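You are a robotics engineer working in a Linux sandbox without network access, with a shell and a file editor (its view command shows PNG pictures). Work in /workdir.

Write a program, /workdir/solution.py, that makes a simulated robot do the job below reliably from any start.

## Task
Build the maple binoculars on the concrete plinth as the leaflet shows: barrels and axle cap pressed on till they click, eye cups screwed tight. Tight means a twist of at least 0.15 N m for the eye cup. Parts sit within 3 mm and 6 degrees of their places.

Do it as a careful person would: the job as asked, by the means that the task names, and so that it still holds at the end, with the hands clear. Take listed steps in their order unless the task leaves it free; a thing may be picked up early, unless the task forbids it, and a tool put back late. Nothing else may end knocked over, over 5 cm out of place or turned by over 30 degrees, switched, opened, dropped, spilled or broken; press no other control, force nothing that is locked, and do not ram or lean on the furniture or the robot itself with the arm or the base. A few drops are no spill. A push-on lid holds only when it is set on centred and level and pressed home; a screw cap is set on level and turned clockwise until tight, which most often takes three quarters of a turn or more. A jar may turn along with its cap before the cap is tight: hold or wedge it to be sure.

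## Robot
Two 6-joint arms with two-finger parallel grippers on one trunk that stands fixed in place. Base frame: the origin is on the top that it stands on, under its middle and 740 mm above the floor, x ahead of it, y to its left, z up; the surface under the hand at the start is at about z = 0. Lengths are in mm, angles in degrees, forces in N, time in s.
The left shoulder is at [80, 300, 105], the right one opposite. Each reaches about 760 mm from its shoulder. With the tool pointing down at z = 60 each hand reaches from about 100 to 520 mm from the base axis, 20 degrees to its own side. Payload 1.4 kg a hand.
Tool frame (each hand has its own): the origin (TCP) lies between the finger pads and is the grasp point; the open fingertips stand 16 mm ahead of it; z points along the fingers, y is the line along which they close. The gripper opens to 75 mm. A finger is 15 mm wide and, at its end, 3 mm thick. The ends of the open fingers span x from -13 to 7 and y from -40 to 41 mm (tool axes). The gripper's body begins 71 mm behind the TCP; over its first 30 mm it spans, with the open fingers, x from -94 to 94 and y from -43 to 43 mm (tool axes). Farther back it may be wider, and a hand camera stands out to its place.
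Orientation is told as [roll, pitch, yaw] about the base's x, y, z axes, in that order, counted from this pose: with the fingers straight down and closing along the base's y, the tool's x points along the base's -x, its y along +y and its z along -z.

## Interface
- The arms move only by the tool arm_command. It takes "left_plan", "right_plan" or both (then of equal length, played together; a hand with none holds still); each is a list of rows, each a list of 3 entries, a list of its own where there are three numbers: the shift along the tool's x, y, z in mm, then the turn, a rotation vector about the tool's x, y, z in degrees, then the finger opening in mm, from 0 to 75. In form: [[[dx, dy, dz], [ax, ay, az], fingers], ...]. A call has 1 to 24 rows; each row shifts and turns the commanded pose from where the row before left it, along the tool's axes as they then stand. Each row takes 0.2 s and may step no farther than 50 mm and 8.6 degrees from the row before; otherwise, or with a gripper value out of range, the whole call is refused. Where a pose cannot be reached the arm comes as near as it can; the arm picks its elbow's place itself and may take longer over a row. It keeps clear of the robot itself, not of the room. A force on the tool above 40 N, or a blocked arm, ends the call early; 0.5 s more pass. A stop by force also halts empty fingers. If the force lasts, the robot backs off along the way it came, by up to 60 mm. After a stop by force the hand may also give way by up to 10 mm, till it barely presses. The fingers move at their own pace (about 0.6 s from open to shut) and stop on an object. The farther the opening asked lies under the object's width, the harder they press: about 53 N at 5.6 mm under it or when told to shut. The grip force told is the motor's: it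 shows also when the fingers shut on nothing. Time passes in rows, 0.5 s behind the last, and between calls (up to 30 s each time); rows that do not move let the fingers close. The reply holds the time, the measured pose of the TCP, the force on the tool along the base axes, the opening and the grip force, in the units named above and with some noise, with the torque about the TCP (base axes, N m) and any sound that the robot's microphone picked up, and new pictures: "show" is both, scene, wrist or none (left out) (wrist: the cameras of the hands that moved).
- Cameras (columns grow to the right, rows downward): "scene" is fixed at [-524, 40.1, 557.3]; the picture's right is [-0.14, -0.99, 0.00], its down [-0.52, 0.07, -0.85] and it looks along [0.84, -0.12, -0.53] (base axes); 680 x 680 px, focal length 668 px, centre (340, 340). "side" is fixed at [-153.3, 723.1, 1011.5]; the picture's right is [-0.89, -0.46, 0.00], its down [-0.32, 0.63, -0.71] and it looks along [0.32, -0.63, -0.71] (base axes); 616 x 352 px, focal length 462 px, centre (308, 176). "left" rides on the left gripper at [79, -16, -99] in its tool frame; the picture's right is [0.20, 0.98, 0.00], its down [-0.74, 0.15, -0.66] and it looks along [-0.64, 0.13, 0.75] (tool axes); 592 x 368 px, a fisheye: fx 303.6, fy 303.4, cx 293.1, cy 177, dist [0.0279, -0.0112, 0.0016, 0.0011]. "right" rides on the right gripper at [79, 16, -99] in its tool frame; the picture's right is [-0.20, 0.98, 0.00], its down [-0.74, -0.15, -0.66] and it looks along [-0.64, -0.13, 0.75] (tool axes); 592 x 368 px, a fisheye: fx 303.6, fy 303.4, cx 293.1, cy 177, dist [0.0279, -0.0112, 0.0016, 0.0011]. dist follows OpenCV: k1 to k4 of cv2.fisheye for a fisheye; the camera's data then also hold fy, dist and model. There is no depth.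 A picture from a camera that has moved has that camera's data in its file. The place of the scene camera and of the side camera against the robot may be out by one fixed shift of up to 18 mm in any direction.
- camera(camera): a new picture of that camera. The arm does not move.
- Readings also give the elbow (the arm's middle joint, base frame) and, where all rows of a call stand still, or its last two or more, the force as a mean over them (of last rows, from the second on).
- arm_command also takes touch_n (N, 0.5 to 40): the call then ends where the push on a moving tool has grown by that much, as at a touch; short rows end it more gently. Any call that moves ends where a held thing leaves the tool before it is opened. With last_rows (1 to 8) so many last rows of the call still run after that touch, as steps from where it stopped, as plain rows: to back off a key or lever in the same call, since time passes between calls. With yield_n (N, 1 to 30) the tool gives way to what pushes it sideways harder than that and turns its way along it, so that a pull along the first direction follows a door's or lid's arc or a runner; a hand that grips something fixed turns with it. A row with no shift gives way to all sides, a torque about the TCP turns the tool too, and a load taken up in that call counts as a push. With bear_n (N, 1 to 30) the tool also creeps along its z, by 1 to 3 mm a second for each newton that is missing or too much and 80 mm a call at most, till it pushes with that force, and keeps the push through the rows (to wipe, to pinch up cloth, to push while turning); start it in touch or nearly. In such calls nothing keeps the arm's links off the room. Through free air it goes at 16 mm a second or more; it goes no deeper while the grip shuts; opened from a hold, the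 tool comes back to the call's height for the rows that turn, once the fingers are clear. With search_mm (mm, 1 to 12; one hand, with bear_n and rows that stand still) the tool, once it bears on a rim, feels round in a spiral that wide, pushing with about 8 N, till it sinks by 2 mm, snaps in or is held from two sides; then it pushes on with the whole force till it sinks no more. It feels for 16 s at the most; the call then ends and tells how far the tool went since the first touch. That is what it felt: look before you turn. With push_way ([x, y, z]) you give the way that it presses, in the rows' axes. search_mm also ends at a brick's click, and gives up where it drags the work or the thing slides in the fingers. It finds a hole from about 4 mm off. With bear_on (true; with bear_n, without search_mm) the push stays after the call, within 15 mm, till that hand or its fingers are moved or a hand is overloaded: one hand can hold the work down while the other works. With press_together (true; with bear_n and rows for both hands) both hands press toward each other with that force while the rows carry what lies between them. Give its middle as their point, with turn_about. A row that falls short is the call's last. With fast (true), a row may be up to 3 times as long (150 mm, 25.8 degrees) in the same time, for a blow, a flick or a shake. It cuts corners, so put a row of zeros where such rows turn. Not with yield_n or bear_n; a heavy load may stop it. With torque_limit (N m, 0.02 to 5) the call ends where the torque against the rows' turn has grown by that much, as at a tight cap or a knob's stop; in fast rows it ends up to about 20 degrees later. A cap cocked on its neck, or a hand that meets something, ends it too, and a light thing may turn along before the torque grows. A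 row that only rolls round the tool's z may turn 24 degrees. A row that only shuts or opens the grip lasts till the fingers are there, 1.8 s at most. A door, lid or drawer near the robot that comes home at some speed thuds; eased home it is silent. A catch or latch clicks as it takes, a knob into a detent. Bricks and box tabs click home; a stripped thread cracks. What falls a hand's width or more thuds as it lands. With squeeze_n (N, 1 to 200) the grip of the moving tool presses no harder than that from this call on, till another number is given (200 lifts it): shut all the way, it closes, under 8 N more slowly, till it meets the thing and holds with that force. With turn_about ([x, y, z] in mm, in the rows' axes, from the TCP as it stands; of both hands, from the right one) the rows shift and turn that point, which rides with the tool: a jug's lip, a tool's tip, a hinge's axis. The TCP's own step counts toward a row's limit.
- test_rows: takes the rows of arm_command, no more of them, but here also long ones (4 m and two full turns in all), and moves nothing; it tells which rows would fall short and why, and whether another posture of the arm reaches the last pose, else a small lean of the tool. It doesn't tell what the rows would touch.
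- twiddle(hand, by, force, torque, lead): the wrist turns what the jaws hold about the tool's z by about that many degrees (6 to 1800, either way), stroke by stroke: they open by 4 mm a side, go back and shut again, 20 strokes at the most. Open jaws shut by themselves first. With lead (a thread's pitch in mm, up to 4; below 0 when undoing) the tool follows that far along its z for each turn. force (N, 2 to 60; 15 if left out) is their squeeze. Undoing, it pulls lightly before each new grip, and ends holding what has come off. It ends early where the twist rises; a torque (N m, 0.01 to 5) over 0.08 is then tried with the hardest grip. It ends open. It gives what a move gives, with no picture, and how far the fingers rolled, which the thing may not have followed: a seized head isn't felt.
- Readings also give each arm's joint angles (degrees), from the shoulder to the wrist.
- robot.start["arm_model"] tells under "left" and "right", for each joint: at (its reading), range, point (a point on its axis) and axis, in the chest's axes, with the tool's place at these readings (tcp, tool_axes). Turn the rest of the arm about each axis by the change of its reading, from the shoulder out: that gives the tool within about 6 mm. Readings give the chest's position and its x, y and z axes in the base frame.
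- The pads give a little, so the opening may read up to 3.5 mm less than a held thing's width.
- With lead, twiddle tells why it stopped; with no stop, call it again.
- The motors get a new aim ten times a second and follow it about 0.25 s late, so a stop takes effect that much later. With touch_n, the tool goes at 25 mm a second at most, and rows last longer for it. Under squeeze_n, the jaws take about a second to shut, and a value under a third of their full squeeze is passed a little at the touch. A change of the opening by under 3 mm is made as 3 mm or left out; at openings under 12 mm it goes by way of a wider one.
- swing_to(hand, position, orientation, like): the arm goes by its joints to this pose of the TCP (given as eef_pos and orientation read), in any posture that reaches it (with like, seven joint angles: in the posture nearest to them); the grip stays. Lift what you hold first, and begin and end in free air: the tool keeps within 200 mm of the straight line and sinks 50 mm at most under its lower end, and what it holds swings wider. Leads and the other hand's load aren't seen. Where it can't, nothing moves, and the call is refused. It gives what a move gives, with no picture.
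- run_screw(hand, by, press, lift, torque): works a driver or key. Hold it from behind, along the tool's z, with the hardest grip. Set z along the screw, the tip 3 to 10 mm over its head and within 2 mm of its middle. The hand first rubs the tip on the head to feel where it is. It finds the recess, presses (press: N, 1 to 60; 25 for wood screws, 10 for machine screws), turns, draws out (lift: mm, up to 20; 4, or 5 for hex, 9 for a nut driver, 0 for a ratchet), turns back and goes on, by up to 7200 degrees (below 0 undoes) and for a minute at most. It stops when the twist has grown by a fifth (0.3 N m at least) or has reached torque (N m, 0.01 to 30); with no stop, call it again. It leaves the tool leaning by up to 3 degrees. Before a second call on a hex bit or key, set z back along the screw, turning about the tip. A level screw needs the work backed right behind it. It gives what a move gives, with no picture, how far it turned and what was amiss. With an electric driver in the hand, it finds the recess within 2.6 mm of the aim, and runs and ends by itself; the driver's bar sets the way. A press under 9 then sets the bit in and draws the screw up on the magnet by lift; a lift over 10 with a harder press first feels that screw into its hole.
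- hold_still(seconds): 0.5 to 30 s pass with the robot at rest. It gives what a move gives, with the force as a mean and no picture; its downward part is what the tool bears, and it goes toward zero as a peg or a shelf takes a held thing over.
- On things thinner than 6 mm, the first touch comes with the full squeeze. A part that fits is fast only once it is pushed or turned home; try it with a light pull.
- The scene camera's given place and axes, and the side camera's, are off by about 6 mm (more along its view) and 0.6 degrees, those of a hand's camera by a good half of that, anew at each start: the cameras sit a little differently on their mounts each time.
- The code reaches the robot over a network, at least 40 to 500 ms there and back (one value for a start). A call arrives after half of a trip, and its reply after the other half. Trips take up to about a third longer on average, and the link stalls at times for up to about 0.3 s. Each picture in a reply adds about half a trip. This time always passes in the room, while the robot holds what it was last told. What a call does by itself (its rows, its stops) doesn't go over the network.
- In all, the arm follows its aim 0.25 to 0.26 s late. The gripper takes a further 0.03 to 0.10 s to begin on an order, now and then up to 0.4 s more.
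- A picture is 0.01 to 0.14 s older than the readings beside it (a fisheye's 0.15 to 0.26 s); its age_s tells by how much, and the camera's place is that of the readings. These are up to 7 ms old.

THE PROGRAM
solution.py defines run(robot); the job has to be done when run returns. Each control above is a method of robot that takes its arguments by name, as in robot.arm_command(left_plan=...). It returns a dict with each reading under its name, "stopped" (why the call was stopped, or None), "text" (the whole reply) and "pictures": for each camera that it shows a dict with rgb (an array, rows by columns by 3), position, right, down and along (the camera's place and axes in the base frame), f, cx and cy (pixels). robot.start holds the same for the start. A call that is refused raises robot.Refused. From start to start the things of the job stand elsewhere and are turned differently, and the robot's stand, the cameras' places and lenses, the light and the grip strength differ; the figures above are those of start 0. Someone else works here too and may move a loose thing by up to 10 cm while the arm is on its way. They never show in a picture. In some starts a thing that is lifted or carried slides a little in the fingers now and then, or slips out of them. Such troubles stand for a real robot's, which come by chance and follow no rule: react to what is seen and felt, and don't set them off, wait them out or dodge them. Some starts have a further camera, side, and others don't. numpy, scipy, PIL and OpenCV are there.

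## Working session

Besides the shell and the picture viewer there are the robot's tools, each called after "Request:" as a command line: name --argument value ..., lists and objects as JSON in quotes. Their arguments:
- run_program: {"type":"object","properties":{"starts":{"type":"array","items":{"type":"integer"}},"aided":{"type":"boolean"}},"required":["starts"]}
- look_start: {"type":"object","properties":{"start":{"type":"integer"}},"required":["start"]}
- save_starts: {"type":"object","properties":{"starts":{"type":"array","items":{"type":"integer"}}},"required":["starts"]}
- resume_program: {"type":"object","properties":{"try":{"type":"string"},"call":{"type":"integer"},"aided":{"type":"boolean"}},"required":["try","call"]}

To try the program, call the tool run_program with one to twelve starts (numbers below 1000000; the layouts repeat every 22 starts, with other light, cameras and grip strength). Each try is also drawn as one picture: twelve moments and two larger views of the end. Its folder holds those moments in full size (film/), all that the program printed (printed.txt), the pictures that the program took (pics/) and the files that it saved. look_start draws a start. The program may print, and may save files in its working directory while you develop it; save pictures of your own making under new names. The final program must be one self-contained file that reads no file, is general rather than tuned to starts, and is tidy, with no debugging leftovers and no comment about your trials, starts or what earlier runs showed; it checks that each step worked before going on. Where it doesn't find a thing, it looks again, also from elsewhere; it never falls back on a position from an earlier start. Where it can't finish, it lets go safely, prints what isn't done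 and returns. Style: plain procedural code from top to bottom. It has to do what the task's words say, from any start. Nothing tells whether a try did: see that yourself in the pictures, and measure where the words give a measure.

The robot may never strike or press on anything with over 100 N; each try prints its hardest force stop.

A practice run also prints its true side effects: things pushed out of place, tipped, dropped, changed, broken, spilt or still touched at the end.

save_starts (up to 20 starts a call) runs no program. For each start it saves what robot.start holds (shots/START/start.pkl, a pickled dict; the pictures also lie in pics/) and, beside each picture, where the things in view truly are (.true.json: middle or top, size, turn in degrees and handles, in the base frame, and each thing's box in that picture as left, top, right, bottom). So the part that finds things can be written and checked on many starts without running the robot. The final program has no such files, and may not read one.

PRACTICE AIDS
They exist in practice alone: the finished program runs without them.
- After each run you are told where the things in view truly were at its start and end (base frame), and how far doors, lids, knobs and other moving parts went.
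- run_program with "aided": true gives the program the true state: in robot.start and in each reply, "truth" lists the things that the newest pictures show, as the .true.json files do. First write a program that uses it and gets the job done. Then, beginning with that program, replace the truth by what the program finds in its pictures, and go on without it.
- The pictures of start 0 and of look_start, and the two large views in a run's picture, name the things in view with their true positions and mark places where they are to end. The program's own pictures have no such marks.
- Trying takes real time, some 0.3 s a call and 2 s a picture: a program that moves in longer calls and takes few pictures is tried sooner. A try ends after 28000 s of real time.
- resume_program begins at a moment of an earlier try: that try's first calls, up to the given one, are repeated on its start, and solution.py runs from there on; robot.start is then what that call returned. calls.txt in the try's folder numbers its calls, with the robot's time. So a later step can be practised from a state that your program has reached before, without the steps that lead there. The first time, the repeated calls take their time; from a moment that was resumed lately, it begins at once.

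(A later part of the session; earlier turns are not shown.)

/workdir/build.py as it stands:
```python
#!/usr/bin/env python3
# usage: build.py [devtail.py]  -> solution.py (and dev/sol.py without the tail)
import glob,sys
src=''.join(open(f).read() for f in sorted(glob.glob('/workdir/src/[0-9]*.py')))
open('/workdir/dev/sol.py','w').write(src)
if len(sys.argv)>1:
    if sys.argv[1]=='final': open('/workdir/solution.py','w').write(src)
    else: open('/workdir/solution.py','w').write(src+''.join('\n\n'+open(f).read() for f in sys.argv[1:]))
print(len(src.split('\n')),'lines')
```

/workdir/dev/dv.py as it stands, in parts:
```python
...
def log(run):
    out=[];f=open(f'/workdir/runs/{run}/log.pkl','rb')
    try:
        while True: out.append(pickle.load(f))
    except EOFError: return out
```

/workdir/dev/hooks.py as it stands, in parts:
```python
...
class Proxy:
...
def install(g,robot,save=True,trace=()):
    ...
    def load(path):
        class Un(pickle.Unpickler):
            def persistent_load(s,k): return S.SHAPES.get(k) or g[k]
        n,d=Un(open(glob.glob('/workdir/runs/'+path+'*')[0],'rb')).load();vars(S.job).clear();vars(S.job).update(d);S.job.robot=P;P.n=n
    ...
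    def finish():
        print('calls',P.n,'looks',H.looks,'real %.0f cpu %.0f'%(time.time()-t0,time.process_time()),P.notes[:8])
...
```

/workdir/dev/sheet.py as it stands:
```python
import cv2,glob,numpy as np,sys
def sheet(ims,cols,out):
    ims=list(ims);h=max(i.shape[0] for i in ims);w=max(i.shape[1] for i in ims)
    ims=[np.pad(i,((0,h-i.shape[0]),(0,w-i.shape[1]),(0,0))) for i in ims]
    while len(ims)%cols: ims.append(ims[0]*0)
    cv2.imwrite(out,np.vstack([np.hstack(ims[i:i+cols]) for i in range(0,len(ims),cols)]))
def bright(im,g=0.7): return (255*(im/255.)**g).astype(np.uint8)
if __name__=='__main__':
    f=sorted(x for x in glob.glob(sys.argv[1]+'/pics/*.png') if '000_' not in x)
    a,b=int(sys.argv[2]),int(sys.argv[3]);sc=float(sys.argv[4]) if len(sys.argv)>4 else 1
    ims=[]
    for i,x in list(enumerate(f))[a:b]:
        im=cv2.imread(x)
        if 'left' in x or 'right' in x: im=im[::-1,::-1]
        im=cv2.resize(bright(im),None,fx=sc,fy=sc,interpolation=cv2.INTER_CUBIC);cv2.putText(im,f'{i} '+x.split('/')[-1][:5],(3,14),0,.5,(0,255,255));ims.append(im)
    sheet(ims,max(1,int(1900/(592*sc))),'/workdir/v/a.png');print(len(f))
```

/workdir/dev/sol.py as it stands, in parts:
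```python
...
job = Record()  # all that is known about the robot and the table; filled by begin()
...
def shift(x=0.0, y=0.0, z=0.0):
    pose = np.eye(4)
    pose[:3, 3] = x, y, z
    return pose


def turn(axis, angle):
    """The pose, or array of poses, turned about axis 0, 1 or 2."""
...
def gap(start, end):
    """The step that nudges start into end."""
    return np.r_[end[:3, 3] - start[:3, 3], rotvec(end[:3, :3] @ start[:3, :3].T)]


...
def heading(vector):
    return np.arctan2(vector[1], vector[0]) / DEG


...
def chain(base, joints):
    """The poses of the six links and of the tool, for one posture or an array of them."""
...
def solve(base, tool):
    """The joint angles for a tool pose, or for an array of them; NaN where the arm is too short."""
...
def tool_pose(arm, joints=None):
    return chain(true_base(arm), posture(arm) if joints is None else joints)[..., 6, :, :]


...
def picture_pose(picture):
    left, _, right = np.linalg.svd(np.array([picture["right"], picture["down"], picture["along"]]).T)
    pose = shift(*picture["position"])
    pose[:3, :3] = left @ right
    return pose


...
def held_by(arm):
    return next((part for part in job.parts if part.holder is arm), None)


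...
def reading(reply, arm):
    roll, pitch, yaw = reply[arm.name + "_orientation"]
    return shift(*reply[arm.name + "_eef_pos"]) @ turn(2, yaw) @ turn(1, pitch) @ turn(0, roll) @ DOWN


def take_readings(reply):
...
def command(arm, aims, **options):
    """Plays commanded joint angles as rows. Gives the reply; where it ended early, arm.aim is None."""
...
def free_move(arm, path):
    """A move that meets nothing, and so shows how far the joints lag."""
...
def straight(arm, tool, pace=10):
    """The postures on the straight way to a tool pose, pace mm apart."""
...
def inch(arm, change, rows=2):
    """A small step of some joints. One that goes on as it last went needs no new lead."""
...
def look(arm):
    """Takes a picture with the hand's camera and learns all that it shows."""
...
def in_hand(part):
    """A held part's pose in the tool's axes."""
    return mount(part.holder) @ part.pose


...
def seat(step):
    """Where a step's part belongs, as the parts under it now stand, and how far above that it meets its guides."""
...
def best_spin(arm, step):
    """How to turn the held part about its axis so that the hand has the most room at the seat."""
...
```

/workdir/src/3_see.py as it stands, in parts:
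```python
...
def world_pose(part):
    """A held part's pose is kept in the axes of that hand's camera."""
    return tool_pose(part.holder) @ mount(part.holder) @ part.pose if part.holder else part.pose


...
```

```bash
cd /workdir && cat >> dev/dv.py <<'E'
def recs(f):
    out=[];f=open(f,'rb')
    try:
        while True: out.append(pickle.load(f))
    except EOFError: return out
def show(run,nums,cols=2,crop=None,sc=1,name='a'):
    ims=[]
    for n in nums:
        im=cv2.imread(f'/workdir/runs/{run}/ov/{n:04d}.jpg')
        if crop: im=im[crop[1]:crop[3],crop[0]:crop[2]].copy();cv2.putText(im,str(n),(3,14),0,.5,(0,255,255))
        ims.append(cv2.resize(im,None,fx=sc,fy=sc,interpolation=cv2.INTER_CUBIC))
    sheet(ims,cols,f'/workdir/v/{name}.png')
E
cat > /tmp/a.py <<'E'
import sys;sys.path.insert(0,'/workdir/dev')
from dv import *
for n,tag,q,w,l,c,d,l2,lag in recs('/workdir/runs/016_start9/inch.pkl')[:48]:
    print(n,' | '.join(('%s%+.2f>%+.2f (%+.2f)'%('=' if np.sign(c[j])==w[j] else 'R',c[j],d[j],l2[j]) if c[j] else '      %+.2f        '%d[j] if abs(d[j])>.03 else ' '*19) for j in range(6)))
show('016_start9',[61,70,75,89])
E
python3 /tmp/a.py
```

```text
63       -0.07         | =+0.33>+0.59 (+0.71) |                     |       -0.08         | =-0.16>-0.19 (-1.25) |                    
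64                     | R-0.23>-0.09 (-0.97) |                     |                     |       -0.10         |                    
65                     | =-0.17>-0.02 (-1.12) |       +0.10         |       -0.08         |                     | R-0.20>-0.41 (-0.67)
66       -0.03         | =-0.23>-0.03 (-1.32) |       +0.11         |                     |                     |       -0.03        
67                     | =-0.33>+0.00 (-1.65) |                     |                     |                     |                    
68       +0.05         | =-0.32>-0.84 (-1.13) |       +0.14         |       -0.09         |                     |       +0.05        
76       +0.12         | R-0.47>-0.57 (-0.97) | =+1.37>+1.86 (+0.72) | =-2.13>-2.37 (-1.39) |       +0.22         | =+0.55>+0.46 (+0.62)
77       -0.09         | =-0.48>-0.35 (-1.10) |       +0.04         | =-0.24>-0.59 (-1.04) |       -0.03         | =+0.34>+0.20 (+0.75)
78                     | =-0.47>-0.29 (-1.28) | =+0.31>+0.04 (+0.94) |       -0.05         |                     | =+0.44>+0.21 (+0.98)
79                     | =-0.23>-0.24 (-1.28) | =+0.31>+0.18 (+1.07) |       +0.05         |       +0.03         |       +0.09        
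80                     |                     |       +0.04         |                     |                     | =+0.04>+0.01 (+0.92)
81                     | R+0.10>+0.05 (+1.09) |       +0.13         |       -0.07         |                     |       +0.30        
83       -0.08         |       +0.25         | =+0.24>+0.29 (+0.99) |                     |       -0.09         | R-0.62>-0.55 (-0.86)
84       +0.07         | R-0.50>-0.74 (-0.83) |       +0.41         |       -0.07         |       +0.09         | =-0.27>-0.32 (-0.81)
85       +0.04         | =-0.27>+0.01 (-1.11) |                     | =-0.36>-0.01 (-1.31) |       +0.18         |       -0.05        
86                     | =-0.28>-0.53 (-0.86) |       -0.13         | =-0.34>-0.23 (-1.42) |                     | R+0.62>+0.77 (+0.76)
87       +0.04         | R+0.37>+0.08 (+1.34) |       +0.13         |       -0.41         |                     |       +0.03        
88       -0.08         |       +0.28         | =+0.27>+0.09 (+0.77) |                     |       -0.11         | R-0.42>-0.55 (-0.66)
90                     | R-0.37>-0.32 (-1.14) | =+0.30>+0.41 (+0.80) |       -0.08         |                     |       +0.03        
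91       -0.04         | =-0.29>-0.22 (-1.21) |       -0.06         |       +0.08         |                     | =-0.20>-0.04 (-0.88)
92                     | =-0.01>-0.03 (-1.19) |                     |                     |       -0.04         |       -0.11        
93       +0.09         |       -0.30         |       +0.30         |       -0.09         |       +0.13         | R+0.17>+0.36 (+0.71)
94                     |       +0.07         |       -0.08         | =-0.26>+0.11 (-1.30) |                     |                    
95       -0.15         |       -0.22         |       +0.12         | =-0.30>-0.20 (-1.40) |       -0.12         |       -0.05        
97                     |       -0.06         |       +0.11         | =-0.17>-0.12 (-1.54) |       +0.05         | R-0.25>-0.60 (-0.43)
98       +0.10         |       -0.08         |       +0.11         | =-0.16>-0.43 (-1.27) |                     | R+0.47>+0.28 (+1.08)
99       +0.04         | =-0.13>-0.03 (-0.85) | =+0.14>+0.03 (+0.56) |                     |       +0.04         | R-0.34>-0.15 (-0.97)
100                     | =-0.10>+0.05 (-1.00) | =+0.11>-0.05 (+0.72) |       +0.08         |                     | =-0.60>-0.75 (-0.82)
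101       -0.10         |                     |                     |                     |       -0.06         | R+0.20>+0.09 (+1.01)
102       +0.09         |       -0.13         |       +0.12         |       -0.06         |       +0.06         | =+0.90>+1.20 (+0.70)
103       +0.04         | R+1.60>+0.85 (+1.80) |       +0.04         |       -0.19         |       -0.06         |       +0.13        
104       -0.06         | =+0.89>+0.02 (+2.67) |                     |                     |                     |       -0.06        
105                     | =+0.87>+0.24 (+3.30) |       -0.17         |       +0.13         |                     |                    
106       -0.14         | R-0.91>-1.37 (-0.64) |       +0.35         |       -0.18         |       +0.03         |       +0.05        
108       +0.06         |       -0.14         | =+0.20>+0.22 (+0.53) |       -0.11         |       +0.08         | R-0.65>-0.71 (-0.71)
109       -0.12         |       +0.06         |       -0.09         |       +0.10         |       -0.03         | =-0.55>-0.85 (-0.40)
110                     |                     |                     |                     |                     | R+1.04>+0.73 (+1.20)
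111       +0.21         |       -0.10         |       +0.12         |       -0.10         |       +0.07         | =+0.57>+0.94 (+0.84)
112       -0.04         |       +0.08         |       -0.10         |       +0.09         |       -0.09         | R-1.63>-1.53 (-0.88)
113                     |       -0.06         |       +0.11         |       -0.06         |       +0.04         | =-0.49>-0.66 (-0.70)
115       -0.07         |       -0.15         | =+0.12>+0.20 (+0.57) |       -0.05         |                     | R+1.01>+0.68 (+1.22)
116                     |       +0.06         |       -0.04         |                     |                     | =+0.99>+1.30 (+0.91)
117                     |       -0.03         |                     |                     |                     | R-0.19>-0.56 (-0.40)
118       +0.05         |                     |                     |                     |       +0.09         | R+0.09>+0.23 (+0.74)
119                     |                     |       +0.04         |                     |                     | =+0.11>-0.01 (+0.87)
120       +0.11         |                     |                     |                     |       +0.04         | =+0.19>+0.10 (+0.95)
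122       -0.21         |       -0.19         |       +0.20         |       -0.07         |       -0.03         | R-0.63>-0.94 (-0.45)
123       +0.10         |                     |       +0.04         |                     |       +0.04         | R+1.56>+1.40 (+1.04)
```

View /workdir/v/a.png

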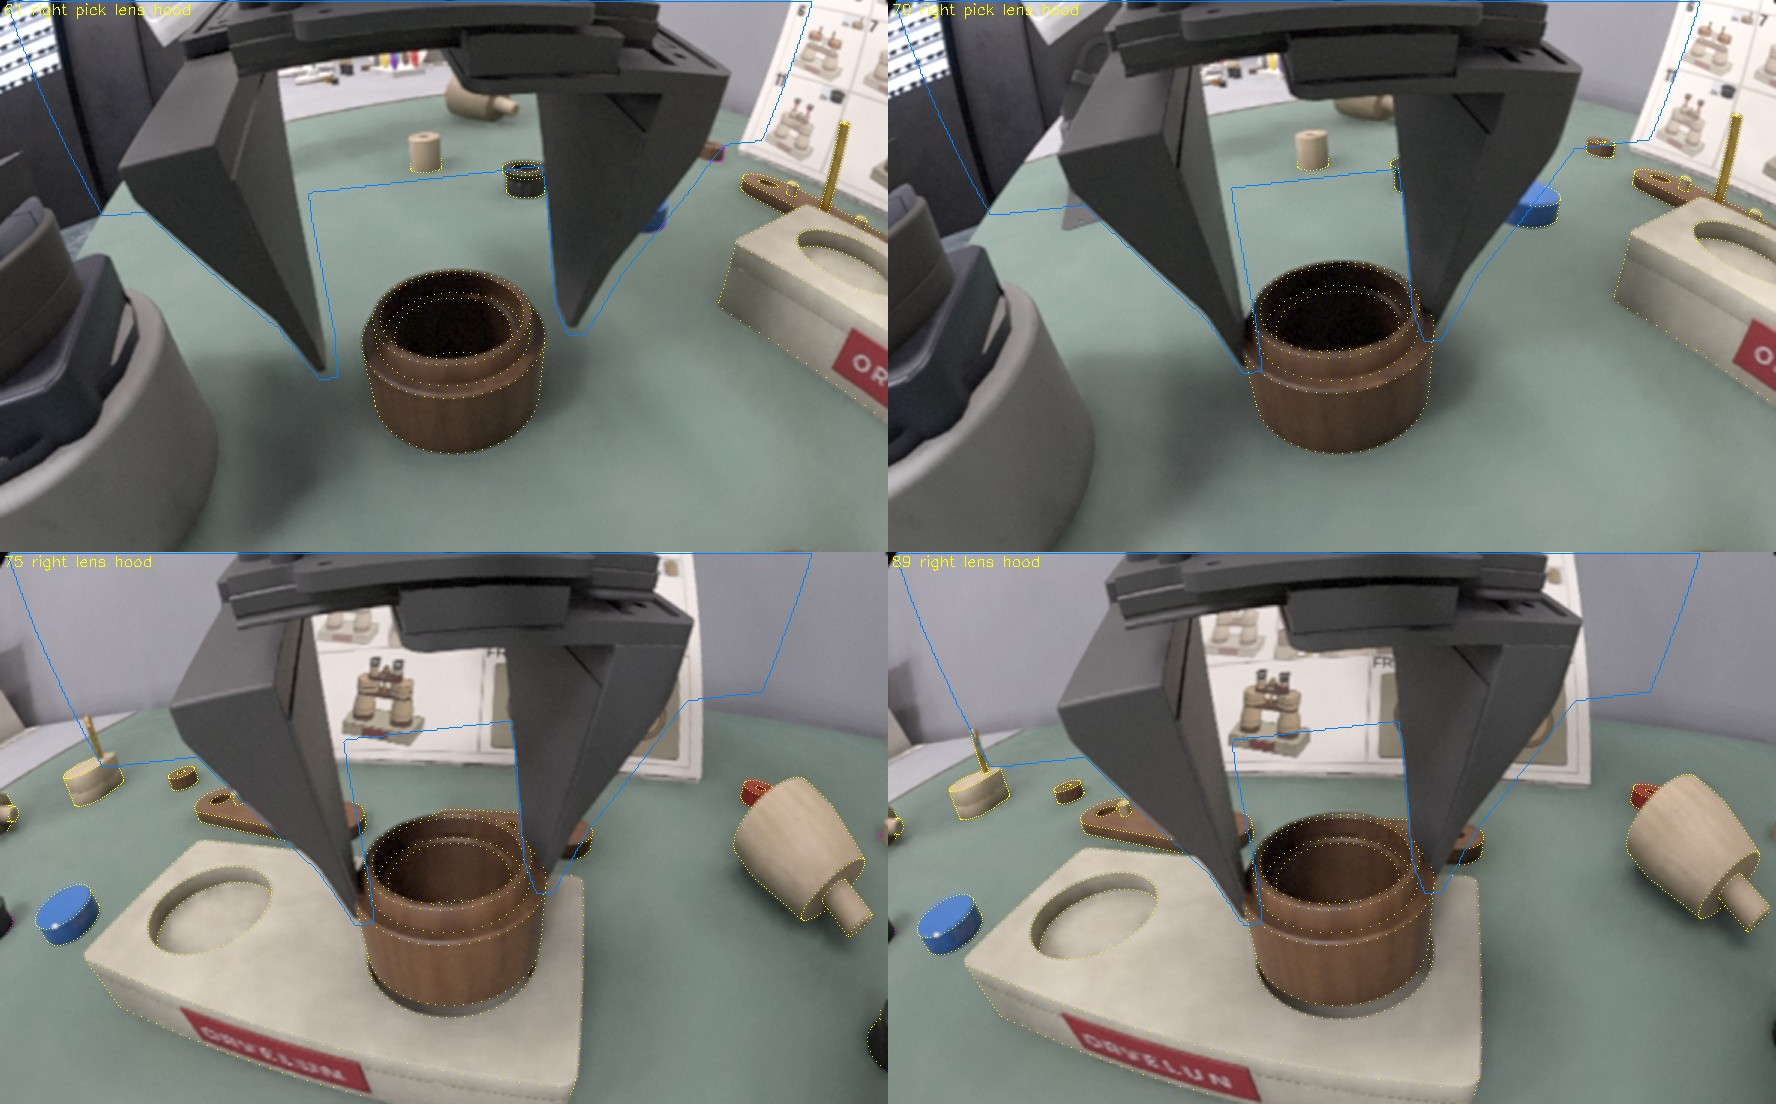

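```bash
cd /workdir && cat > /tmp/a.py <<'E'
import sys;sys.path.insert(0,'/workdir/dev')
from dv import *
import sol as S,types
L=log('016_start9');A=types.SimpleNamespace(name='right');B=types.SimpleNamespace(name='left')
for n,name,kw,r in L[106:128]:
    if name=='camera':
        d=pickle.load(open(f'/workdir/runs/016_start9/ov/{n:04d}.pkl','rb'));T=S.picture_pose(d['pic'])@S.inv(d['mounts']['right'])
        print(n,'cam ',T[:3,3],S.solve(S.shift(60,-300),T),d['pic']['position'],d['pic']['right']);continue
    T=S.reading(r,A);print(n,'    ',T[:3,3],S.solve(S.shift(60,-300),T),np.array(r['right_joint angles']),np.array(r['left_eef_pos']),np.array(r['left_orientation']),r['left_joint angles'])
print(L[110][3]['text'],L[110][3]['right_eef_pos'])
E
python3 /tmp/a.py
```

```text
107 cam  [ 302.99 -174.61   68.07] [ 27.91  -8.31 125.45  41.59   1.18   0.59] [ 196.7 -207.6  131. ] [-0.27  0.96  0.06]
108      [ 302.7 -175.3   67.7] [ 27.98  -8.46 125.67  41.48   1.26  -0.11] [ 28.   -8.4   0.  125.6  41.6  91.3  -0.1] [202.5 289.8 165.5] [-2.6 -3.6  5. ] [-0.1, -21.2, 0.0, 111.9, 85.5, 87.7, 4.9]
109      [ 303.2 -176.3   67.8] [ 27.86  -8.39 125.58  41.59   1.22  -0.97] [ 27.9  -8.4   0.  125.6  41.6  91.2  -0.9] [202.5 289.8 165.5] [-2.6 -3.6  5. ] [-0.1, -21.2, 0.0, 111.9, 85.5, 87.7, 4.9]
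110      [ 302.8 -175.9   67.8] [ 27.85  -8.41 125.59  41.62   1.21  -0.24] [ 27.9  -8.4   0.  125.6  41.5  91.2  -0.2] [202.5 289.8 165.5] [-2.6 -3.6  5. ] [-0.1, -21.2, 0.0, 111.9, 85.5, 87.7, 4.9]
111      [ 302.  -174.6   67.7] [ 28.06  -8.51 125.71  41.52   1.27   0.7 ] [ 28.   -8.4   0.  125.6  41.5  91.3   0.7] [202.5 289.8 165.6] [-2.6 -3.6  5. ] [-0.1, -21.2, 0.0, 111.9, 85.5, 87.7, 4.9]
112      [ 302.6 -175.5   67.8] [ 28.02  -8.43 125.61  41.6    1.18  -0.82] [ 28.   -8.5   0.  125.7  41.5  91.2  -0.8] [202.5 289.8 165.6] [-2.6 -3.6  5. ] [-0.1, -21.2, 0.0, 111.9, 85.5, 87.7, 4.9]
113      [ 302.7 -176.2   67.6] [ 28.01  -8.49 125.71  41.54   1.23  -1.48] [ 28.   -8.5   0.  125.7  41.5  91.2  -1.5] [202.5 289.8 165.6] [-2.7 -3.6  5. ] [-0.1, -21.2, 0.0, 111.9, 85.5, 87.7, 4.9]
114 cam  [ 303.21 -175.9    67.87] [ 28.02  -8.36 125.54  41.59   1.22  -1.48] [ 197.8 -211.8  130.7] [-0.31  0.95  0.04]
115      [ 302.4 -176.    67.5] [ 27.95  -8.5  125.74  41.54   1.19  -0.79] [ 27.9  -8.5   0.  125.7  41.5  91.2  -0.8] [202.5 289.8 165.6] [-2.7 -3.6  5. ] [-0.1, -21.2, 0.0, 111.9, 85.5, 87.7, 4.9]
116      [ 302.1 -175.1   67.4] [ 27.94  -8.44 125.7   41.55   1.19   0.5 ] [ 27.9  -8.5   0.  125.7  41.5  91.2   0.5] [202.5 289.8 165.6] [-2.7 -3.6  5. ] [-0.1, -21.2, 0.0, 111.9, 85.5, 87.7, 4.9]
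117      [ 302.2 -175.5   67.4] [ 27.93  -8.47 125.73  41.54   1.18  -0.06] [ 28.   -8.5   0.  125.8  41.5  91.2   0. ] [202.5 289.8 165.7] [-2.7 -3.6  5. ] [-0.1, -21.2, 0.0, 111.9, 85.5, 87.7, 4.9]
118      [ 302.1 -175.4   67.3] [ 27.98  -8.47 125.75  41.52   1.26   0.17] [ 28.   -8.5   0.  125.8  41.5  91.3   0.1] [202.5 289.8 165.7] [-2.7 -3.6  5.1] [-0.1, -21.2, 0.0, 111.9, 85.5, 87.6, 4.9]
119      [ 302.  -175.5   67.2] [ 27.97  -8.49 125.8   41.5    1.26   0.16] [ 28.   -8.5   0.  125.8  41.5  91.3   0.1] [202.5 289.8 165.7] [-2.7 -3.6  5.1] [-0.1, -21.2, 0.0, 111.9, 85.5, 87.6, 4.9]
120      [ 301.7 -175.1   67.2] [ 28.08  -8.51 125.81  41.51   1.3    0.26] [ 28.   -8.5   0.  125.8  41.5  91.3   0.2] [202.5 289.8 165.7] [-2.7 -3.6  5.1] [-0.1, -21.2, 0.0, 111.9, 85.5, 87.6, 4.9]
121 cam  [ 302.04 -174.85   67.23] [ 28.08  -8.39 125.7   41.53   1.27   0.25] [ 196.  -208.4  130.3] [-0.28  0.96  0.05]
122      [ 302.2 -176.6   67.1] [ 27.86  -8.58 125.9   41.46   1.23  -0.69] [ 27.9  -8.5   0.  125.8  41.5  91.2  -0.6] [202.5 289.8 165.7] [-2.7 -3.6  5.1] [-0.1, -21.2, 0.0, 111.9, 85.5, 87.6, 4.9]
123      [ 301.4 -175.4   66.9] [ 27.97  -8.58 125.94  41.46   1.28   0.72] [ 27.9  -8.5   0.  125.9  41.5  91.3   0.7] [202.6 289.8 165.7] [-2.7 -3.6  5.1] [-0.1, -21.2, 0.0, 111.9, 85.5, 87.6, 4.9]
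124      [ 301.3 -175.3   66.9] [ 27.94  -8.59 125.94  41.46   1.2    0.78] [ 27.9  -8.5   0.  125.9  41.5  91.3   0.8] [202.6 289.7 165.8] [-2.7 -3.6  5.1] [-0.2, -21.2, 0.0, 111.9, 85.5, 87.6, 4.9]
125      [ 301.6 -175.9   66.8] [ 27.94  -8.5  125.88  41.53   1.29   0.22] [ 27.9  -8.5   0.  125.9  41.5  91.2   0.2] [202.6 289.7 165.8] [-2.7 -3.6  5.1] [-0.2, -21.2, 0.0, 111.9, 85.5, 87.6, 4.9]
126      [ 301.4 -175.3   66.9] [ 28.02  -8.57 125.93  41.45   1.25   0.39] [ 28.   -8.5   0.  125.9  41.5  91.3   0.4] [202.6 289.7 165.8] [-2.7 -3.5  5.1] [-0.2, -21.2, 0.0, 111.9, 85.5, 87.6, 4.9]
127      [ 301.8 -175.9   67.1] [ 27.95  -8.58 125.89  41.48   1.25  -0.14] [ 27.9  -8.6   0.  125.9  41.5  91.3  -0.2] [202.6 289.7 165.8] [-2.7 -3.5  5.1] [-0.2, -21.2, 0.0, 111.9, 85.5, 87.6, 4.9]
128 cam  [ 301.91 -175.66   67.18] [ 28.01  -8.51 125.81  41.53   1.27  -0.19] [ 196.  -209.7  130.2] [-0.29  0.96  0.05]
clock: 209.8
left_eef_pos: [202.5, 289.8, 165.6]
left_orientation: [-2.6, -3.6, 5.0]
left_force: [-1.4, -0.2, -1.2]
left_wrist_torque: [0.08, -0.12, -0.03]
left_gripper_width: 74.9
left_grip_force: 0.0
left_joint angles: [-0.1, -21.2, 0.0, 111.9, 85.5, 87.7, 4.9]
left_elbow: [-15.0, 300.1, 351.0]
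right_eef_pos: [302.0, -174.6, 67.7]
right_orientation: [-1.0, -21.3, 27.3]
right_force: [4.0, 0.5, 1.7]
right_wrist_torque: [0.03, 0.12, 0.1]
right_gripper_width: 53.1
right_grip_force: 56.1
right_joint angles: [28.0, -8.4, 0.0, 125.6, 41.5, 91.3, 0.7]
right_elbow: [42.9, -308.8, 365.9]
right joints allow a turn about the tool's z of: [120.0, -120.0]
chest position: [0.1, -0.1, 105.0]
chest axes: [[1.0, 0.0, 0.0], [0.0, 1.0, 0.0], [0.0, 0.0, 1.0]] [302.0, -174.6, 67.7]
```

```bash
cd /workdir && ls runs/016_start9/st && cat > dev/t2.py <<'E'
def run(robot):
    import sys,time;sys.path.insert(0,'/workdir/dev');import hooks
    H=hooks.install(globals(),robot);H.load('016_start9/st/0074');arm=job.arms['right'];step=job.steps[0];H.step=step
    def q(): j=H.P.last['right_joint angles'];return np.array([j[0],j[1],j[3],j[4],j[5]-90,j[6]])
    aim=arm.aim.copy();aim[1]-=1.5;back=np.array([1.8,-3.2,-3.2,3.2,3.0,2.5])
    for rows in (1,2,4):
        for k in range(8):
            a=aim+max(k-2,0)*0.08
            command(arm,[a+back,a+back]+list(np.linspace(a+back,a,rows+1)[1:])+[a]);H.say(rows,k,q()-aim,arm.read-aim,np.array(H.P.last['right_elbow']))
    command(arm,[aim])
    spin=best_spin(arm,step);part=held_by(arm)
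    spin=turn(2,heading(world_pose(part)[:,0])-heading(seat(step)[0][:,0]))
    free_move(arm,straight(arm,shift(1.5,1,12)@seat(step)[0]@spin@inv(in_hand(part)),4));H.say(H.rel(arm))
    t=H.P.clock
    r=take_readings(H.P.arm_command(right_plan=[[[0,0,0],[0,0,0],arm.opening]]*2,bear_n=8,search_mm=5,push_way=(-tool_pose(arm)[2,:3]).tolist()));arm.aim=None
    H.say(H.rel(arm),H.P.clock-t);H.out(r['text']);look(arm);H.say(H.rel(arm))
    H.finish()
E
./build.py dev/t2.py
```

```text
0054_pick.pkl
0054_survey.pkl
0071_put_on.pkl
0074_engage.pkl
0170_end.pkl
1749 lines
```

Request:
resume_program --try "016_start9" --call 74

```text
start 9: the program ran to its end; ended at 230 s after 28 calls; force stops 0; side effects: bn hood0 is still touched; picture: runs/017_start9/film.png
truly, at the start (base frame, mm): concrete plinth middle [298.0, -125.0, 16.0], turned -88.0 degrees; axle bridge middle [416.0, -18.0, 37.0], turned 83.0 degrees; eyepiece yoke middle [416.0, -178.0, 6.0], turned -88.0 degrees; lens hood middle [131.0, -14.0, 17.0], turned 30.0 degrees; objective lens middle [283.0, 53.0, 8.0], turned -167.0 degrees; prism housing middle [436.0, 231.0, 39.0], turned 166.0 degrees; lens hood middle [138.0, -139.0, 17.0], turned -56.0 degrees; objective lens middle [186.0, -282.0, 8.0], turned -150.0 degrees; prism housing middle [267.0, -284.0, 39.0], turned 95.0 degrees; long eyepiece middle [217.0, 204.0, 13.0], turned 43.0 degrees; short eyepiece middle [460.0, -460.0, 7.0], turned 70.0 degrees; dioptre ring middle [498.0, -352.0, 6.0], turned -89.0 degrees; focus ring middle [459.0, 114.0, 7.0], turned -157.0 degrees; maple barrel middle [342.0, 319.0, 24.0], turned -69.0 degrees; eye cup middle [252.0, 120.0, 9.0], turned -127.0 degrees; maple barrel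 middle [380.0, -340.0, 24.0], turned -153.0 degrees
truly, at the end (base frame, mm): concrete plinth middle [299.0, -125.0, 16.0], turned -88.0 degrees; axle bridge middle [416.0, -18.0, 37.0], turned 83.0 degrees; eyepiece yoke middle [416.0, -178.0, 6.0], turned -88.0 degrees; lens hood middle [310.0, -173.0, 49.0], turned -16.0 degrees; objective lens middle [283.0, 53.0, 8.0], turned -167.0 degrees; prism housing middle [436.0, 231.0, 39.0], turned 166.0 degrees; lens hood middle [138.0, -139.0, 17.0], turned -56.0 degrees; objective lens middle [186.0, -282.0, 8.0], turned -150.0 degrees; prism housing middle [223.0, -347.0, 39.0], turned 98.0 degrees; long eyepiece middle [217.0, 204.0, 13.0], turned 43.0 degrees; short eyepiece middle [460.0, -460.0, 7.0], turned 70.0 degrees; dioptre ring middle [498.0, -352.0, 6.0], turned -89.0 degrees; focus ring middle [459.0, 114.0, 7.0], turned -157.0 degrees; maple barrel middle [342.0, 319.0, 24.0], turned -69.0 degrees; eye cup middle [252.0, 120.0, 9.0], turned -127.0 degrees; maple barrel middle [380.0, -340.0, 24.0], turned -153.0 degrees
calls 102 looks 1 real 69 cpu 1 []
```

```bash
cd /workdir && grep -v '^left\|^chest' runs/017_start9/log.txt | cut -c1-310
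```

```text
[75] 1 0 [ 0.34 -0.88 -0.96  1.44  0.89  0.65] [ 0.35 -0.9  -0.95  1.47  0.88  0.62] [  50.  -306.1  367.1]
[76] 1 1 [ 0.04 -0.98 -0.76  1.14  1.19  0.65] [ 0.07 -0.97 -0.69  1.09  1.19  0.64] [  49.  -306.   366.9]
[77] 1 2 [ 0.24 -1.18 -0.76  1.24  1.19  0.75] [ 0.19 -1.14 -0.78  1.25  1.1   0.66] [  49.  -306.   366.9]
[78] 1 3 [ 0.04 -0.68 -0.86  1.34  1.09  0.35] [ 0.05 -0.7  -0.75  1.27  1.12  0.43] [  50.9 -305.   366.8]
[79] 1 4 [ 0.64 -0.58 -0.56  1.24  1.39  0.95] [ 0.58 -0.56 -0.54  1.25  1.39  0.94] [  50.9 -305.   366.8]
[80] 1 5 [ 0.84 -0.68 -0.56  1.44  1.39  1.35] [ 0.83 -0.69 -0.57  1.43  1.4   1.27] [  50.9 -305.   366.8]
[81] 1 6 [ 0.74 -0.78 -0.56  1.74  1.49  1.05] [ 0.81 -0.75 -0.53  1.74  1.55  1.16] [  49.9 -305.   367. ]
[82] 1 7 [ 0.54 -0.38 -0.66  1.64  1.69  1.05] [ 0.56 -0.39 -0.54  1.59  1.7   1.02] [  51.9 -304.1  366.8]
[83] 2 0 [ 0.24 -1.18 -0.86  1.34  1.09  0.55] [ 0.23 -1.2  -0.8   1.23  1.05  0.5 ] [  49.  -305.9  367. ]
[84] 2 1 [ 0.24 -1.08 -0.76  1.24  1.19  0.95] [ 0.31 -1.07 -0.7   1.21  1.2   0.96] [  49.  -305.9  367. ]
[85] 2 2 [ 0.34 -1.08 -0.56  1.04  1.39  0.75] [ 0.37 -1.11 -0.49  1.04  1.43  0.73] [  49.  -305.9  367. ]
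[86] 2 3 [ 0.44 -0.78 -0.56  0.84  1.29  0.75] [ 0.48 -0.75 -0.56  0.95  1.33  0.75] [  50.  -305.   367.1]
[87] 2 4 [ 0.64 -0.78 -0.66  1.44  1.39  1.05] [ 0.61 -0.86 -0.58  1.39  1.33  1.06] [  50.  -305.   367.1]
[88] 2 5 [ 0.44 -0.58 -0.56  1.34  1.39  0.65] [ 0.36 -0.61 -0.55  1.4   1.38  0.63] [  50.9 -305.   367. ]
[89] 2 6 [ 0.74 -0.68 -0.56  1.54  1.39  1.15] [ 0.7  -0.71 -0.5   1.47  1.35  1.15] [  50.1 -305.   366.9]
[90] 2 7 [ 0.94 -0.38 -0.46  1.64  1.79  1.35] [ 0.95 -0.41 -0.47  1.56  1.79  1.3 ] [  52.  -305.   366.9]
[91] 4 0 [ 0.54 -0.78 -0.96  1.44  1.49  0.65] [ 0.5  -0.74 -0.97  1.44  1.47  0.58] [  50.  -305.   367.1]
[92] 4 1 [ 0.34 -0.88 -0.86  1.44  1.29  0.65] [ 0.35 -0.89 -0.77  1.4   1.32  0.72] [  50. -306.  367.]
[93] 4 2 [ 0.24 -1.38 -0.56  1.24  1.09  0.65] [ 0.19 -1.41 -0.65  1.28  1.07  0.56] [  48.  -306.8  367. ]
[94] 4 3 [ 0.14 -0.78 -0.96  1.44  1.29  0.35] [ 0.11 -0.84 -0.86  1.42  1.21  0.4 ] [  49.9 -305.   367.1]
[95] 4 4 [ 0.34 -1.08 -0.56  1.34  1.19  0.65] [ 0.26 -1.04 -0.62  1.39  1.15  0.54] [  49.1 -306.   366.8]
[96] 4 5 [ 0.44 -0.78 -0.26  1.34  1.39  0.75] [ 0.39 -0.81 -0.21  1.27  1.42  0.76] [  50.1 -305.2  366.9]
[97] 4 6 [ 0.44 -0.98 -0.16  1.24  1.29  0.75] [ 0.38 -0.92 -0.17  1.33  1.32  0.75] [  49.1 -305.9  367. ]
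[98] 4 7 [ 0.84 -0.78 -0.16  1.64  1.69  1.35] [ 0.81 -0.82 -0.17  1.67  1.71  1.35] [  49.9 -306.   367. ]
[100] xy [-0.21 -0.53] over-top 2.2 over-seat 11.5 tilt [-0.06  0.41] yaw -0.0 F [-6.2, -1.5, -2.4] w 53.1
   !! #101  the right tool went since the first touch: [-0.3, -0.9, -0.4]
[101] xy [10.17  4.96] over-top 0.1 over-seat 9.4 tilt [-7.13 -5.01] yaw -0.0 F [3.1, 1.5, 9.9] w 53.1 17.900000000000006
clock: 229.9
right_eef_pos: [308.4, -173.2, 63.8]
right_orientation: [-0.4, -26.6, 31.1]
right_force: [3.1, 1.5, 9.9]
right_mean force: [-0.48, 0.44, 10.33]
right_wrist_torque: [-0.14, -0.02, 0.12]
right_gripper_width: 53.1
right_grip_force: 56.5
right_joint angles: [26.8, -11.5, 0.0, 130.3, 34.7, 88.5, -3.9]
right_elbow: [31.1, -315.0, 364.0]
right joints allow a turn about the tool's z of: [130.0, -120.0]
the right tool went since the first touch: [-0.3, -0.9, -0.4]
[102] look r 18 HELD lost pli0:93
[102] xy [11.42  5.05] over-top 1.0 over-seat 10.3 tilt [-7.37 -4.92] yaw 0.0 F [3.1, 1.5, 9.9] w 53.1
```

```bash
cd /workdir && cat > dev/t2.py <<'E'
def run(robot):
    import sys,time;sys.path.insert(0,'/workdir/dev');import hooks
    H=hooks.install(globals(),robot);H.load('016_start9/st/0074');arm=job.arms['right'];step=job.steps[0];H.step=step
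    def q(): j=H.P.last['right_joint angles'];return np.array([j[0],j[1],j[3],j[4],j[5]-90,j[6]])
    aim=arm.aim.copy();aim[1]-=1.5;back=np.array([1.8,-3.2,-3.2,3.2,3.0,2.5]);sg=np.sign(back)
    for mode in 'ABC':
        R=[]
        for k in range(7):
            a=aim;r=[]
            tail={'A':[a],'B':[a]*16,'C':[a+np.eye(6)[5]*.2*(i%2) for i in range(15)]+[a]}[mode]
            command(arm,[a+back,a+back]+list(np.linspace(a+back,a,3)[1:])+tail);r.append((q()-aim)*sg)
            for i in range(5 if mode=='A' else 2):
                command(arm,[a]);r.append((q()-aim)*sg)
            R.append(r)
        R=np.array(R);H.out(mode,'mean\n',R.mean(0),'\nstd\n',R.std(0,ddof=1),'\n',R[:,:,1].round(1).tolist(),'\n',R[:,:,3].round(1).tolist())
    H.finish()
E
./build.py dev/t2.py
```

```text
1749 lines
```

Request:
resume_program --try "016_start9" --call 74

```text
start 9: the program ran to its end; ended at 294 s after 84 calls; force stops 0; side effects: bn hood0 is still touched; picture: runs/018_start9/film.png
truly, at the start (base frame, mm): concrete plinth middle [298.0, -125.0, 16.0], turned -88.0 degrees; axle bridge middle [416.0, -18.0, 37.0], turned 83.0 degrees; eyepiece yoke middle [416.0, -178.0, 6.0], turned -88.0 degrees; lens hood middle [131.0, -14.0, 17.0], turned 30.0 degrees; objective lens middle [283.0, 53.0, 8.0], turned -167.0 degrees; prism housing middle [436.0, 231.0, 39.0], turned 166.0 degrees; lens hood middle [138.0, -139.0, 17.0], turned -56.0 degrees; objective lens middle [186.0, -282.0, 8.0], turned -150.0 degrees; prism housing middle [267.0, -284.0, 39.0], turned 95.0 degrees; long eyepiece middle [217.0, 204.0, 13.0], turned 43.0 degrees; short eyepiece middle [460.0, -460.0, 7.0], turned 70.0 degrees; dioptre ring middle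 [498.0, -352.0, 6.0], turned -89.0 degrees; focus ring middle [459.0, 114.0, 7.0], turned -157.0 degrees; maple barrel middle [342.0, 319.0, 24.0], turned -69.0 degrees; eye cup middle [252.0, 120.0, 9.0], turned -127.0 degrees; maple barrel middle [380.0, -340.0, 24.0], turned -153.0 degrees
truly, at the end (base frame, mm): concrete plinth middle [298.0, -125.0, 16.0], turned -88.0 degrees; axle bridge middle [416.0, -18.0, 37.0], turned 83.0 degrees; eyepiece yoke middle [416.0, -178.0, 6.0], turned -88.0 degrees; lens hood middle [301.0, -180.0, 59.0], turned -19.0 degrees; objective lens middle [283.0, 53.0, 8.0], turned -167.0 degrees; prism housing middle [436.0, 231.0, 39.0], turned 166.0 degrees; lens hood middle [138.0, -139.0, 17.0], turned -56.0 degrees; objective lens middle [186.0, -282.0, 8.0], turned -150.0 degrees; prism housing middle [223.0, -347.0, 39.0], turned 98.0 degrees; long eyepiece middle [217.0, 204.0, 13.0], turned 43.0 degrees; short eyepiece middle [460.0, -460.0, 7.0], turned 70.0 degrees; dioptre ring middle [498.0, -352.0, 6.0], turned -89.0 degrees; focus ring middle [459.0, 114.0, 7.0], turned -157.0 degrees; maple barrel middle [342.0, 319.0, 24.0], turned -69.0 degrees; eye cup middle [252.0, 120.0, 9.0], turned -127.0 degrees; maple barrel middle [380.0, -340.0, 24.0], turned -153.0 degrees
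calls 158 looks 0 real 112 cpu 1 []
```

```bash
cd /workdir && cat runs/018_start9/log.txt | cut -c1-310
```

```text
A mean
 [[0.38 1.22 0.55 1.2  1.24 0.83]
 [0.37 1.21 0.54 1.11 1.23 0.79]
 [0.37 1.21 0.49 1.11 1.23 0.79]
 [0.36 1.21 0.49 1.09 1.23 0.79]
 [0.34 1.18 0.48 1.07 1.23 0.79]
 [0.34 1.18 0.45 1.06 1.23 0.79]] 
std
 [[0.14 0.14 0.29 0.29 0.11 0.18]
 [0.15 0.15 0.28 0.29 0.11 0.22]
 [0.15 0.15 0.25 0.29 0.11 0.22]
 [0.13 0.15 0.25 0.33 0.11 0.22]
 [0.12 0.17 0.25 0.3  0.11 0.22]
 [0.12 0.17 0.29 0.3  0.11 0.22]] 
 [[1.2, 1.2, 1.2, 1.2, 1.2, 1.2], [1.4, 1.4, 1.4, 1.4, 1.4, 1.4], [1.2, 1.2, 1.2, 1.2, 1.2, 1.2], [1.0, 1.0, 1.0, 1.0, 0.9, 0.9], [1.3, 1.3, 1.3, 1.3, 1.2, 1.2], [1.4, 1.4, 1.4, 1.4, 1.4, 1.4], [1.2, 1.1, 1.1, 1.1, 1.1, 1.1]] 
 [[1.3, 1.2, 1.2, 1.2, 1.2, 1.1], [1.1, 1.0, 1.0, 1.0, 1.0, 1.0], [1.2, 1.1, 1.1, 1.1, 1.1, 1.1], [1.7, 1.6, 1.6, 1.6, 1.5, 1.5], [0.9, 0.8, 0.8, 0.7, 0.7, 0.7], [0.8, 0.7, 0.7, 0.6, 0.6, 0.6], [1.1, 1.1, 1.1, 1.1, 1.1, 1.1]]
B mean
 [[0.21 1.24 0.46 1.27 1.26 0.6 ]
 [0.21 1.24 0.46 1.27 1.26 0.6 ]
 [0.2  1.24 0.44 1.26 1.26 0.6 ]] 
std
 [[0.13 0.16 0.13 0.16 0.13 0.18]
 [0.13 0.16 0.13 0.16 0.13 0.18]
 [0.1  0.16 0.13 0.17 0.13 0.18]] 
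 [[1.0, 1.0, 1.0], [1.3, 1.3, 1.3], [1.2, 1.2, 1.2], [1.2, 1.2, 1.2], [1.4, 1.4, 1.4], [1.5, 1.5, 1.5], [1.2, 1.2, 1.2]] 
 [[1.4, 1.4, 1.4], [1.2, 1.2, 1.2], [1.2, 1.2, 1.1], [1.1, 1.1, 1.1], [1.1, 1.1, 1.1], [1.1, 1.1, 1.1], [1.5, 1.5, 1.5]]
C mean
 [[0.37 1.36 0.35 1.26 1.37 0.69]
 [0.36 1.36 0.34 1.26 1.37 0.69]
 [0.36 1.36 0.34 1.26 1.36 0.69]] 
std
 [[0.05 0.21 0.13 0.07 0.07 0.15]
 [0.07 0.21 0.13 0.07 0.07 0.15]
 [0.07 0.21 0.13 0.07 0.05 0.15]] 
 [[1.5, 1.5, 1.5], [1.0, 1.0, 1.0], [1.5, 1.5, 1.5], [1.6, 1.6, 1.6], [1.5, 1.5, 1.5], [1.2, 1.2, 1.2], [1.4, 1.4, 1.4]] 
 [[1.2, 1.2, 1.2], [1.2, 1.2, 1.2], [1.2, 1.2, 1.2], [1.2, 1.2, 1.2], [1.1, 1.1, 1.1], [1.3, 1.3, 1.3], [1.3, 1.3, 1.3]]
```

```bash
cd /workdir && cat > /tmp/a.py <<'E'
import sys;sys.path.insert(0,'/workdir/dev')
from dv import *
import sol as S,types
L=log('016_start9')
for n,name,kw,r in L[18:30]:
    if name=='camera': continue
    print(n,list(kw)[0],r['right_eef_pos'],r['right_elbow'],r['left_eef_pos'])
for run,a,b in(('016_start9',0,170),('018_start9',0,100)):
  for h,y,sg in(('right',-300,1),('left',300,-1)):
    D=[];E=[]
    for n,name,kw,r in log(run)[a:b]:
        if name!='arm_command' or h+'_plan' not in kw: continue
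        j=r[h+'_joint angles'];q=np.array([sg*j[0],j[1],j[3],j[4],sg*(j[5]-90),sg*j[6]]);C=S.chain(S.shift(60,y),q)
        D.append(S.gap(C[6],S.reading(r,types.SimpleNamespace(name=h))));E.append(C[2,:3,3]-r[h+'_elbow'])
    if D: print(run,h,len(D),np.mean(D,0),np.std(D,0),np.mean(E,0),np.std(E,0))
for n,name,kw,r in log('018_start9')[:13]: print(n,r['right_eef_pos'],r['right_joint angles'])
E
python3 /tmp/a.py
```

```text
19 left_plan [208.3, -302.3, 166.5] [-14.9, -299.9, 351.0] [80.0, 103.6, 201.7]
21 left_plan [208.0, -302.2, 166.3] [-14.9, -299.9, 351.0] [186.3, 129.2, 226.5]
23 left_plan [207.6, -302.0, 166.1] [-14.9, -299.9, 351.0] [262.9, 322.9, 214.4]
25 left_plan [207.5, -301.9, 166.0] [-15.9, -299.9, 350.9] [188.1, 396.2, 167.5]
27 left_plan [207.3, -301.8, 165.9] [-15.9, -299.9, 350.9] [200.0, 287.1, 165.3]
28 right_plan [399.2, -396.8, 133.5] [93.1, -308.9, 369.0] [199.5, 286.9, 165.0]
30 right_plan [387.1, 25.3, 133.5] [161.2, -213.0, 344.1] [199.0, 286.7, 164.5]
016_start9 right 118 [-0.04 -0.01 -0.04  0.   -0.   -0.  ] [0.23 0.21 0.2  0.05 0.05 0.05] [0.01 0.   0.07] [0.33 0.29 0.29]
016_start9 left 14 [-0.05  0.08 -0.08  0.02  0.01  0.  ] [0.29 0.2  0.21 0.04 0.05 0.04] [-0.05  0.1   0.01] [0.28 0.34 0.34]
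018_start9 right 84 [-0.05 -0.05 -0.09 -0.02  0.    0.01] [0.16 0.18 0.23 0.04 0.05 0.05] [-0.07 -0.03 -0.06] [0.38 0.31 0.1 ]
75 [302.2, -176.9, 76.5] [28.6, -7.2, 0.0, 122.2, 45.8, 92.9, 0.8]
76 [302.7, -177.1, 76.4] [28.5, -7.2, 0.0, 122.2, 45.7, 92.9, 0.7]
77 [302.7, -177.2, 76.3] [28.5, -7.2, 0.0, 122.3, 45.7, 92.9, 0.7]
78 [302.6, -177.3, 76.3] [28.5, -7.2, 0.0, 122.3, 45.7, 92.9, 0.7]
79 [302.6, -177.3, 76.2] [28.5, -7.2, 0.0, 122.3, 45.7, 92.9, 0.7]
80 [302.6, -177.4, 76.1] [28.5, -7.2, 0.0, 122.3, 45.6, 92.9, 0.7]
81 [302.6, -178.8, 76.0] [28.4, -7.4, 0.0, 122.5, 45.6, 93.2, 0.5]
82 [303.0, -178.7, 76.0] [28.4, -7.4, 0.0, 122.5, 45.5, 93.2, 0.4]
83 [302.9, -178.7, 75.9] [28.4, -7.4, 0.0, 122.5, 45.5, 93.2, 0.4]
84 [302.9, -178.8, 75.8] [28.4, -7.4, 0.0, 122.5, 45.5, 93.2, 0.4]
85 [302.8, -178.9, 75.7] [28.4, -7.4, 0.0, 122.6, 45.5, 93.2, 0.4]
86 [302.8, -178.9, 75.6] [28.4, -7.4, 0.0, 122.6, 45.5, 93.2, 0.4]
87 [302.3, -176.6, 76.3] [28.8, -7.2, 0.0, 122.2, 45.7, 93.2, 1.0]
```

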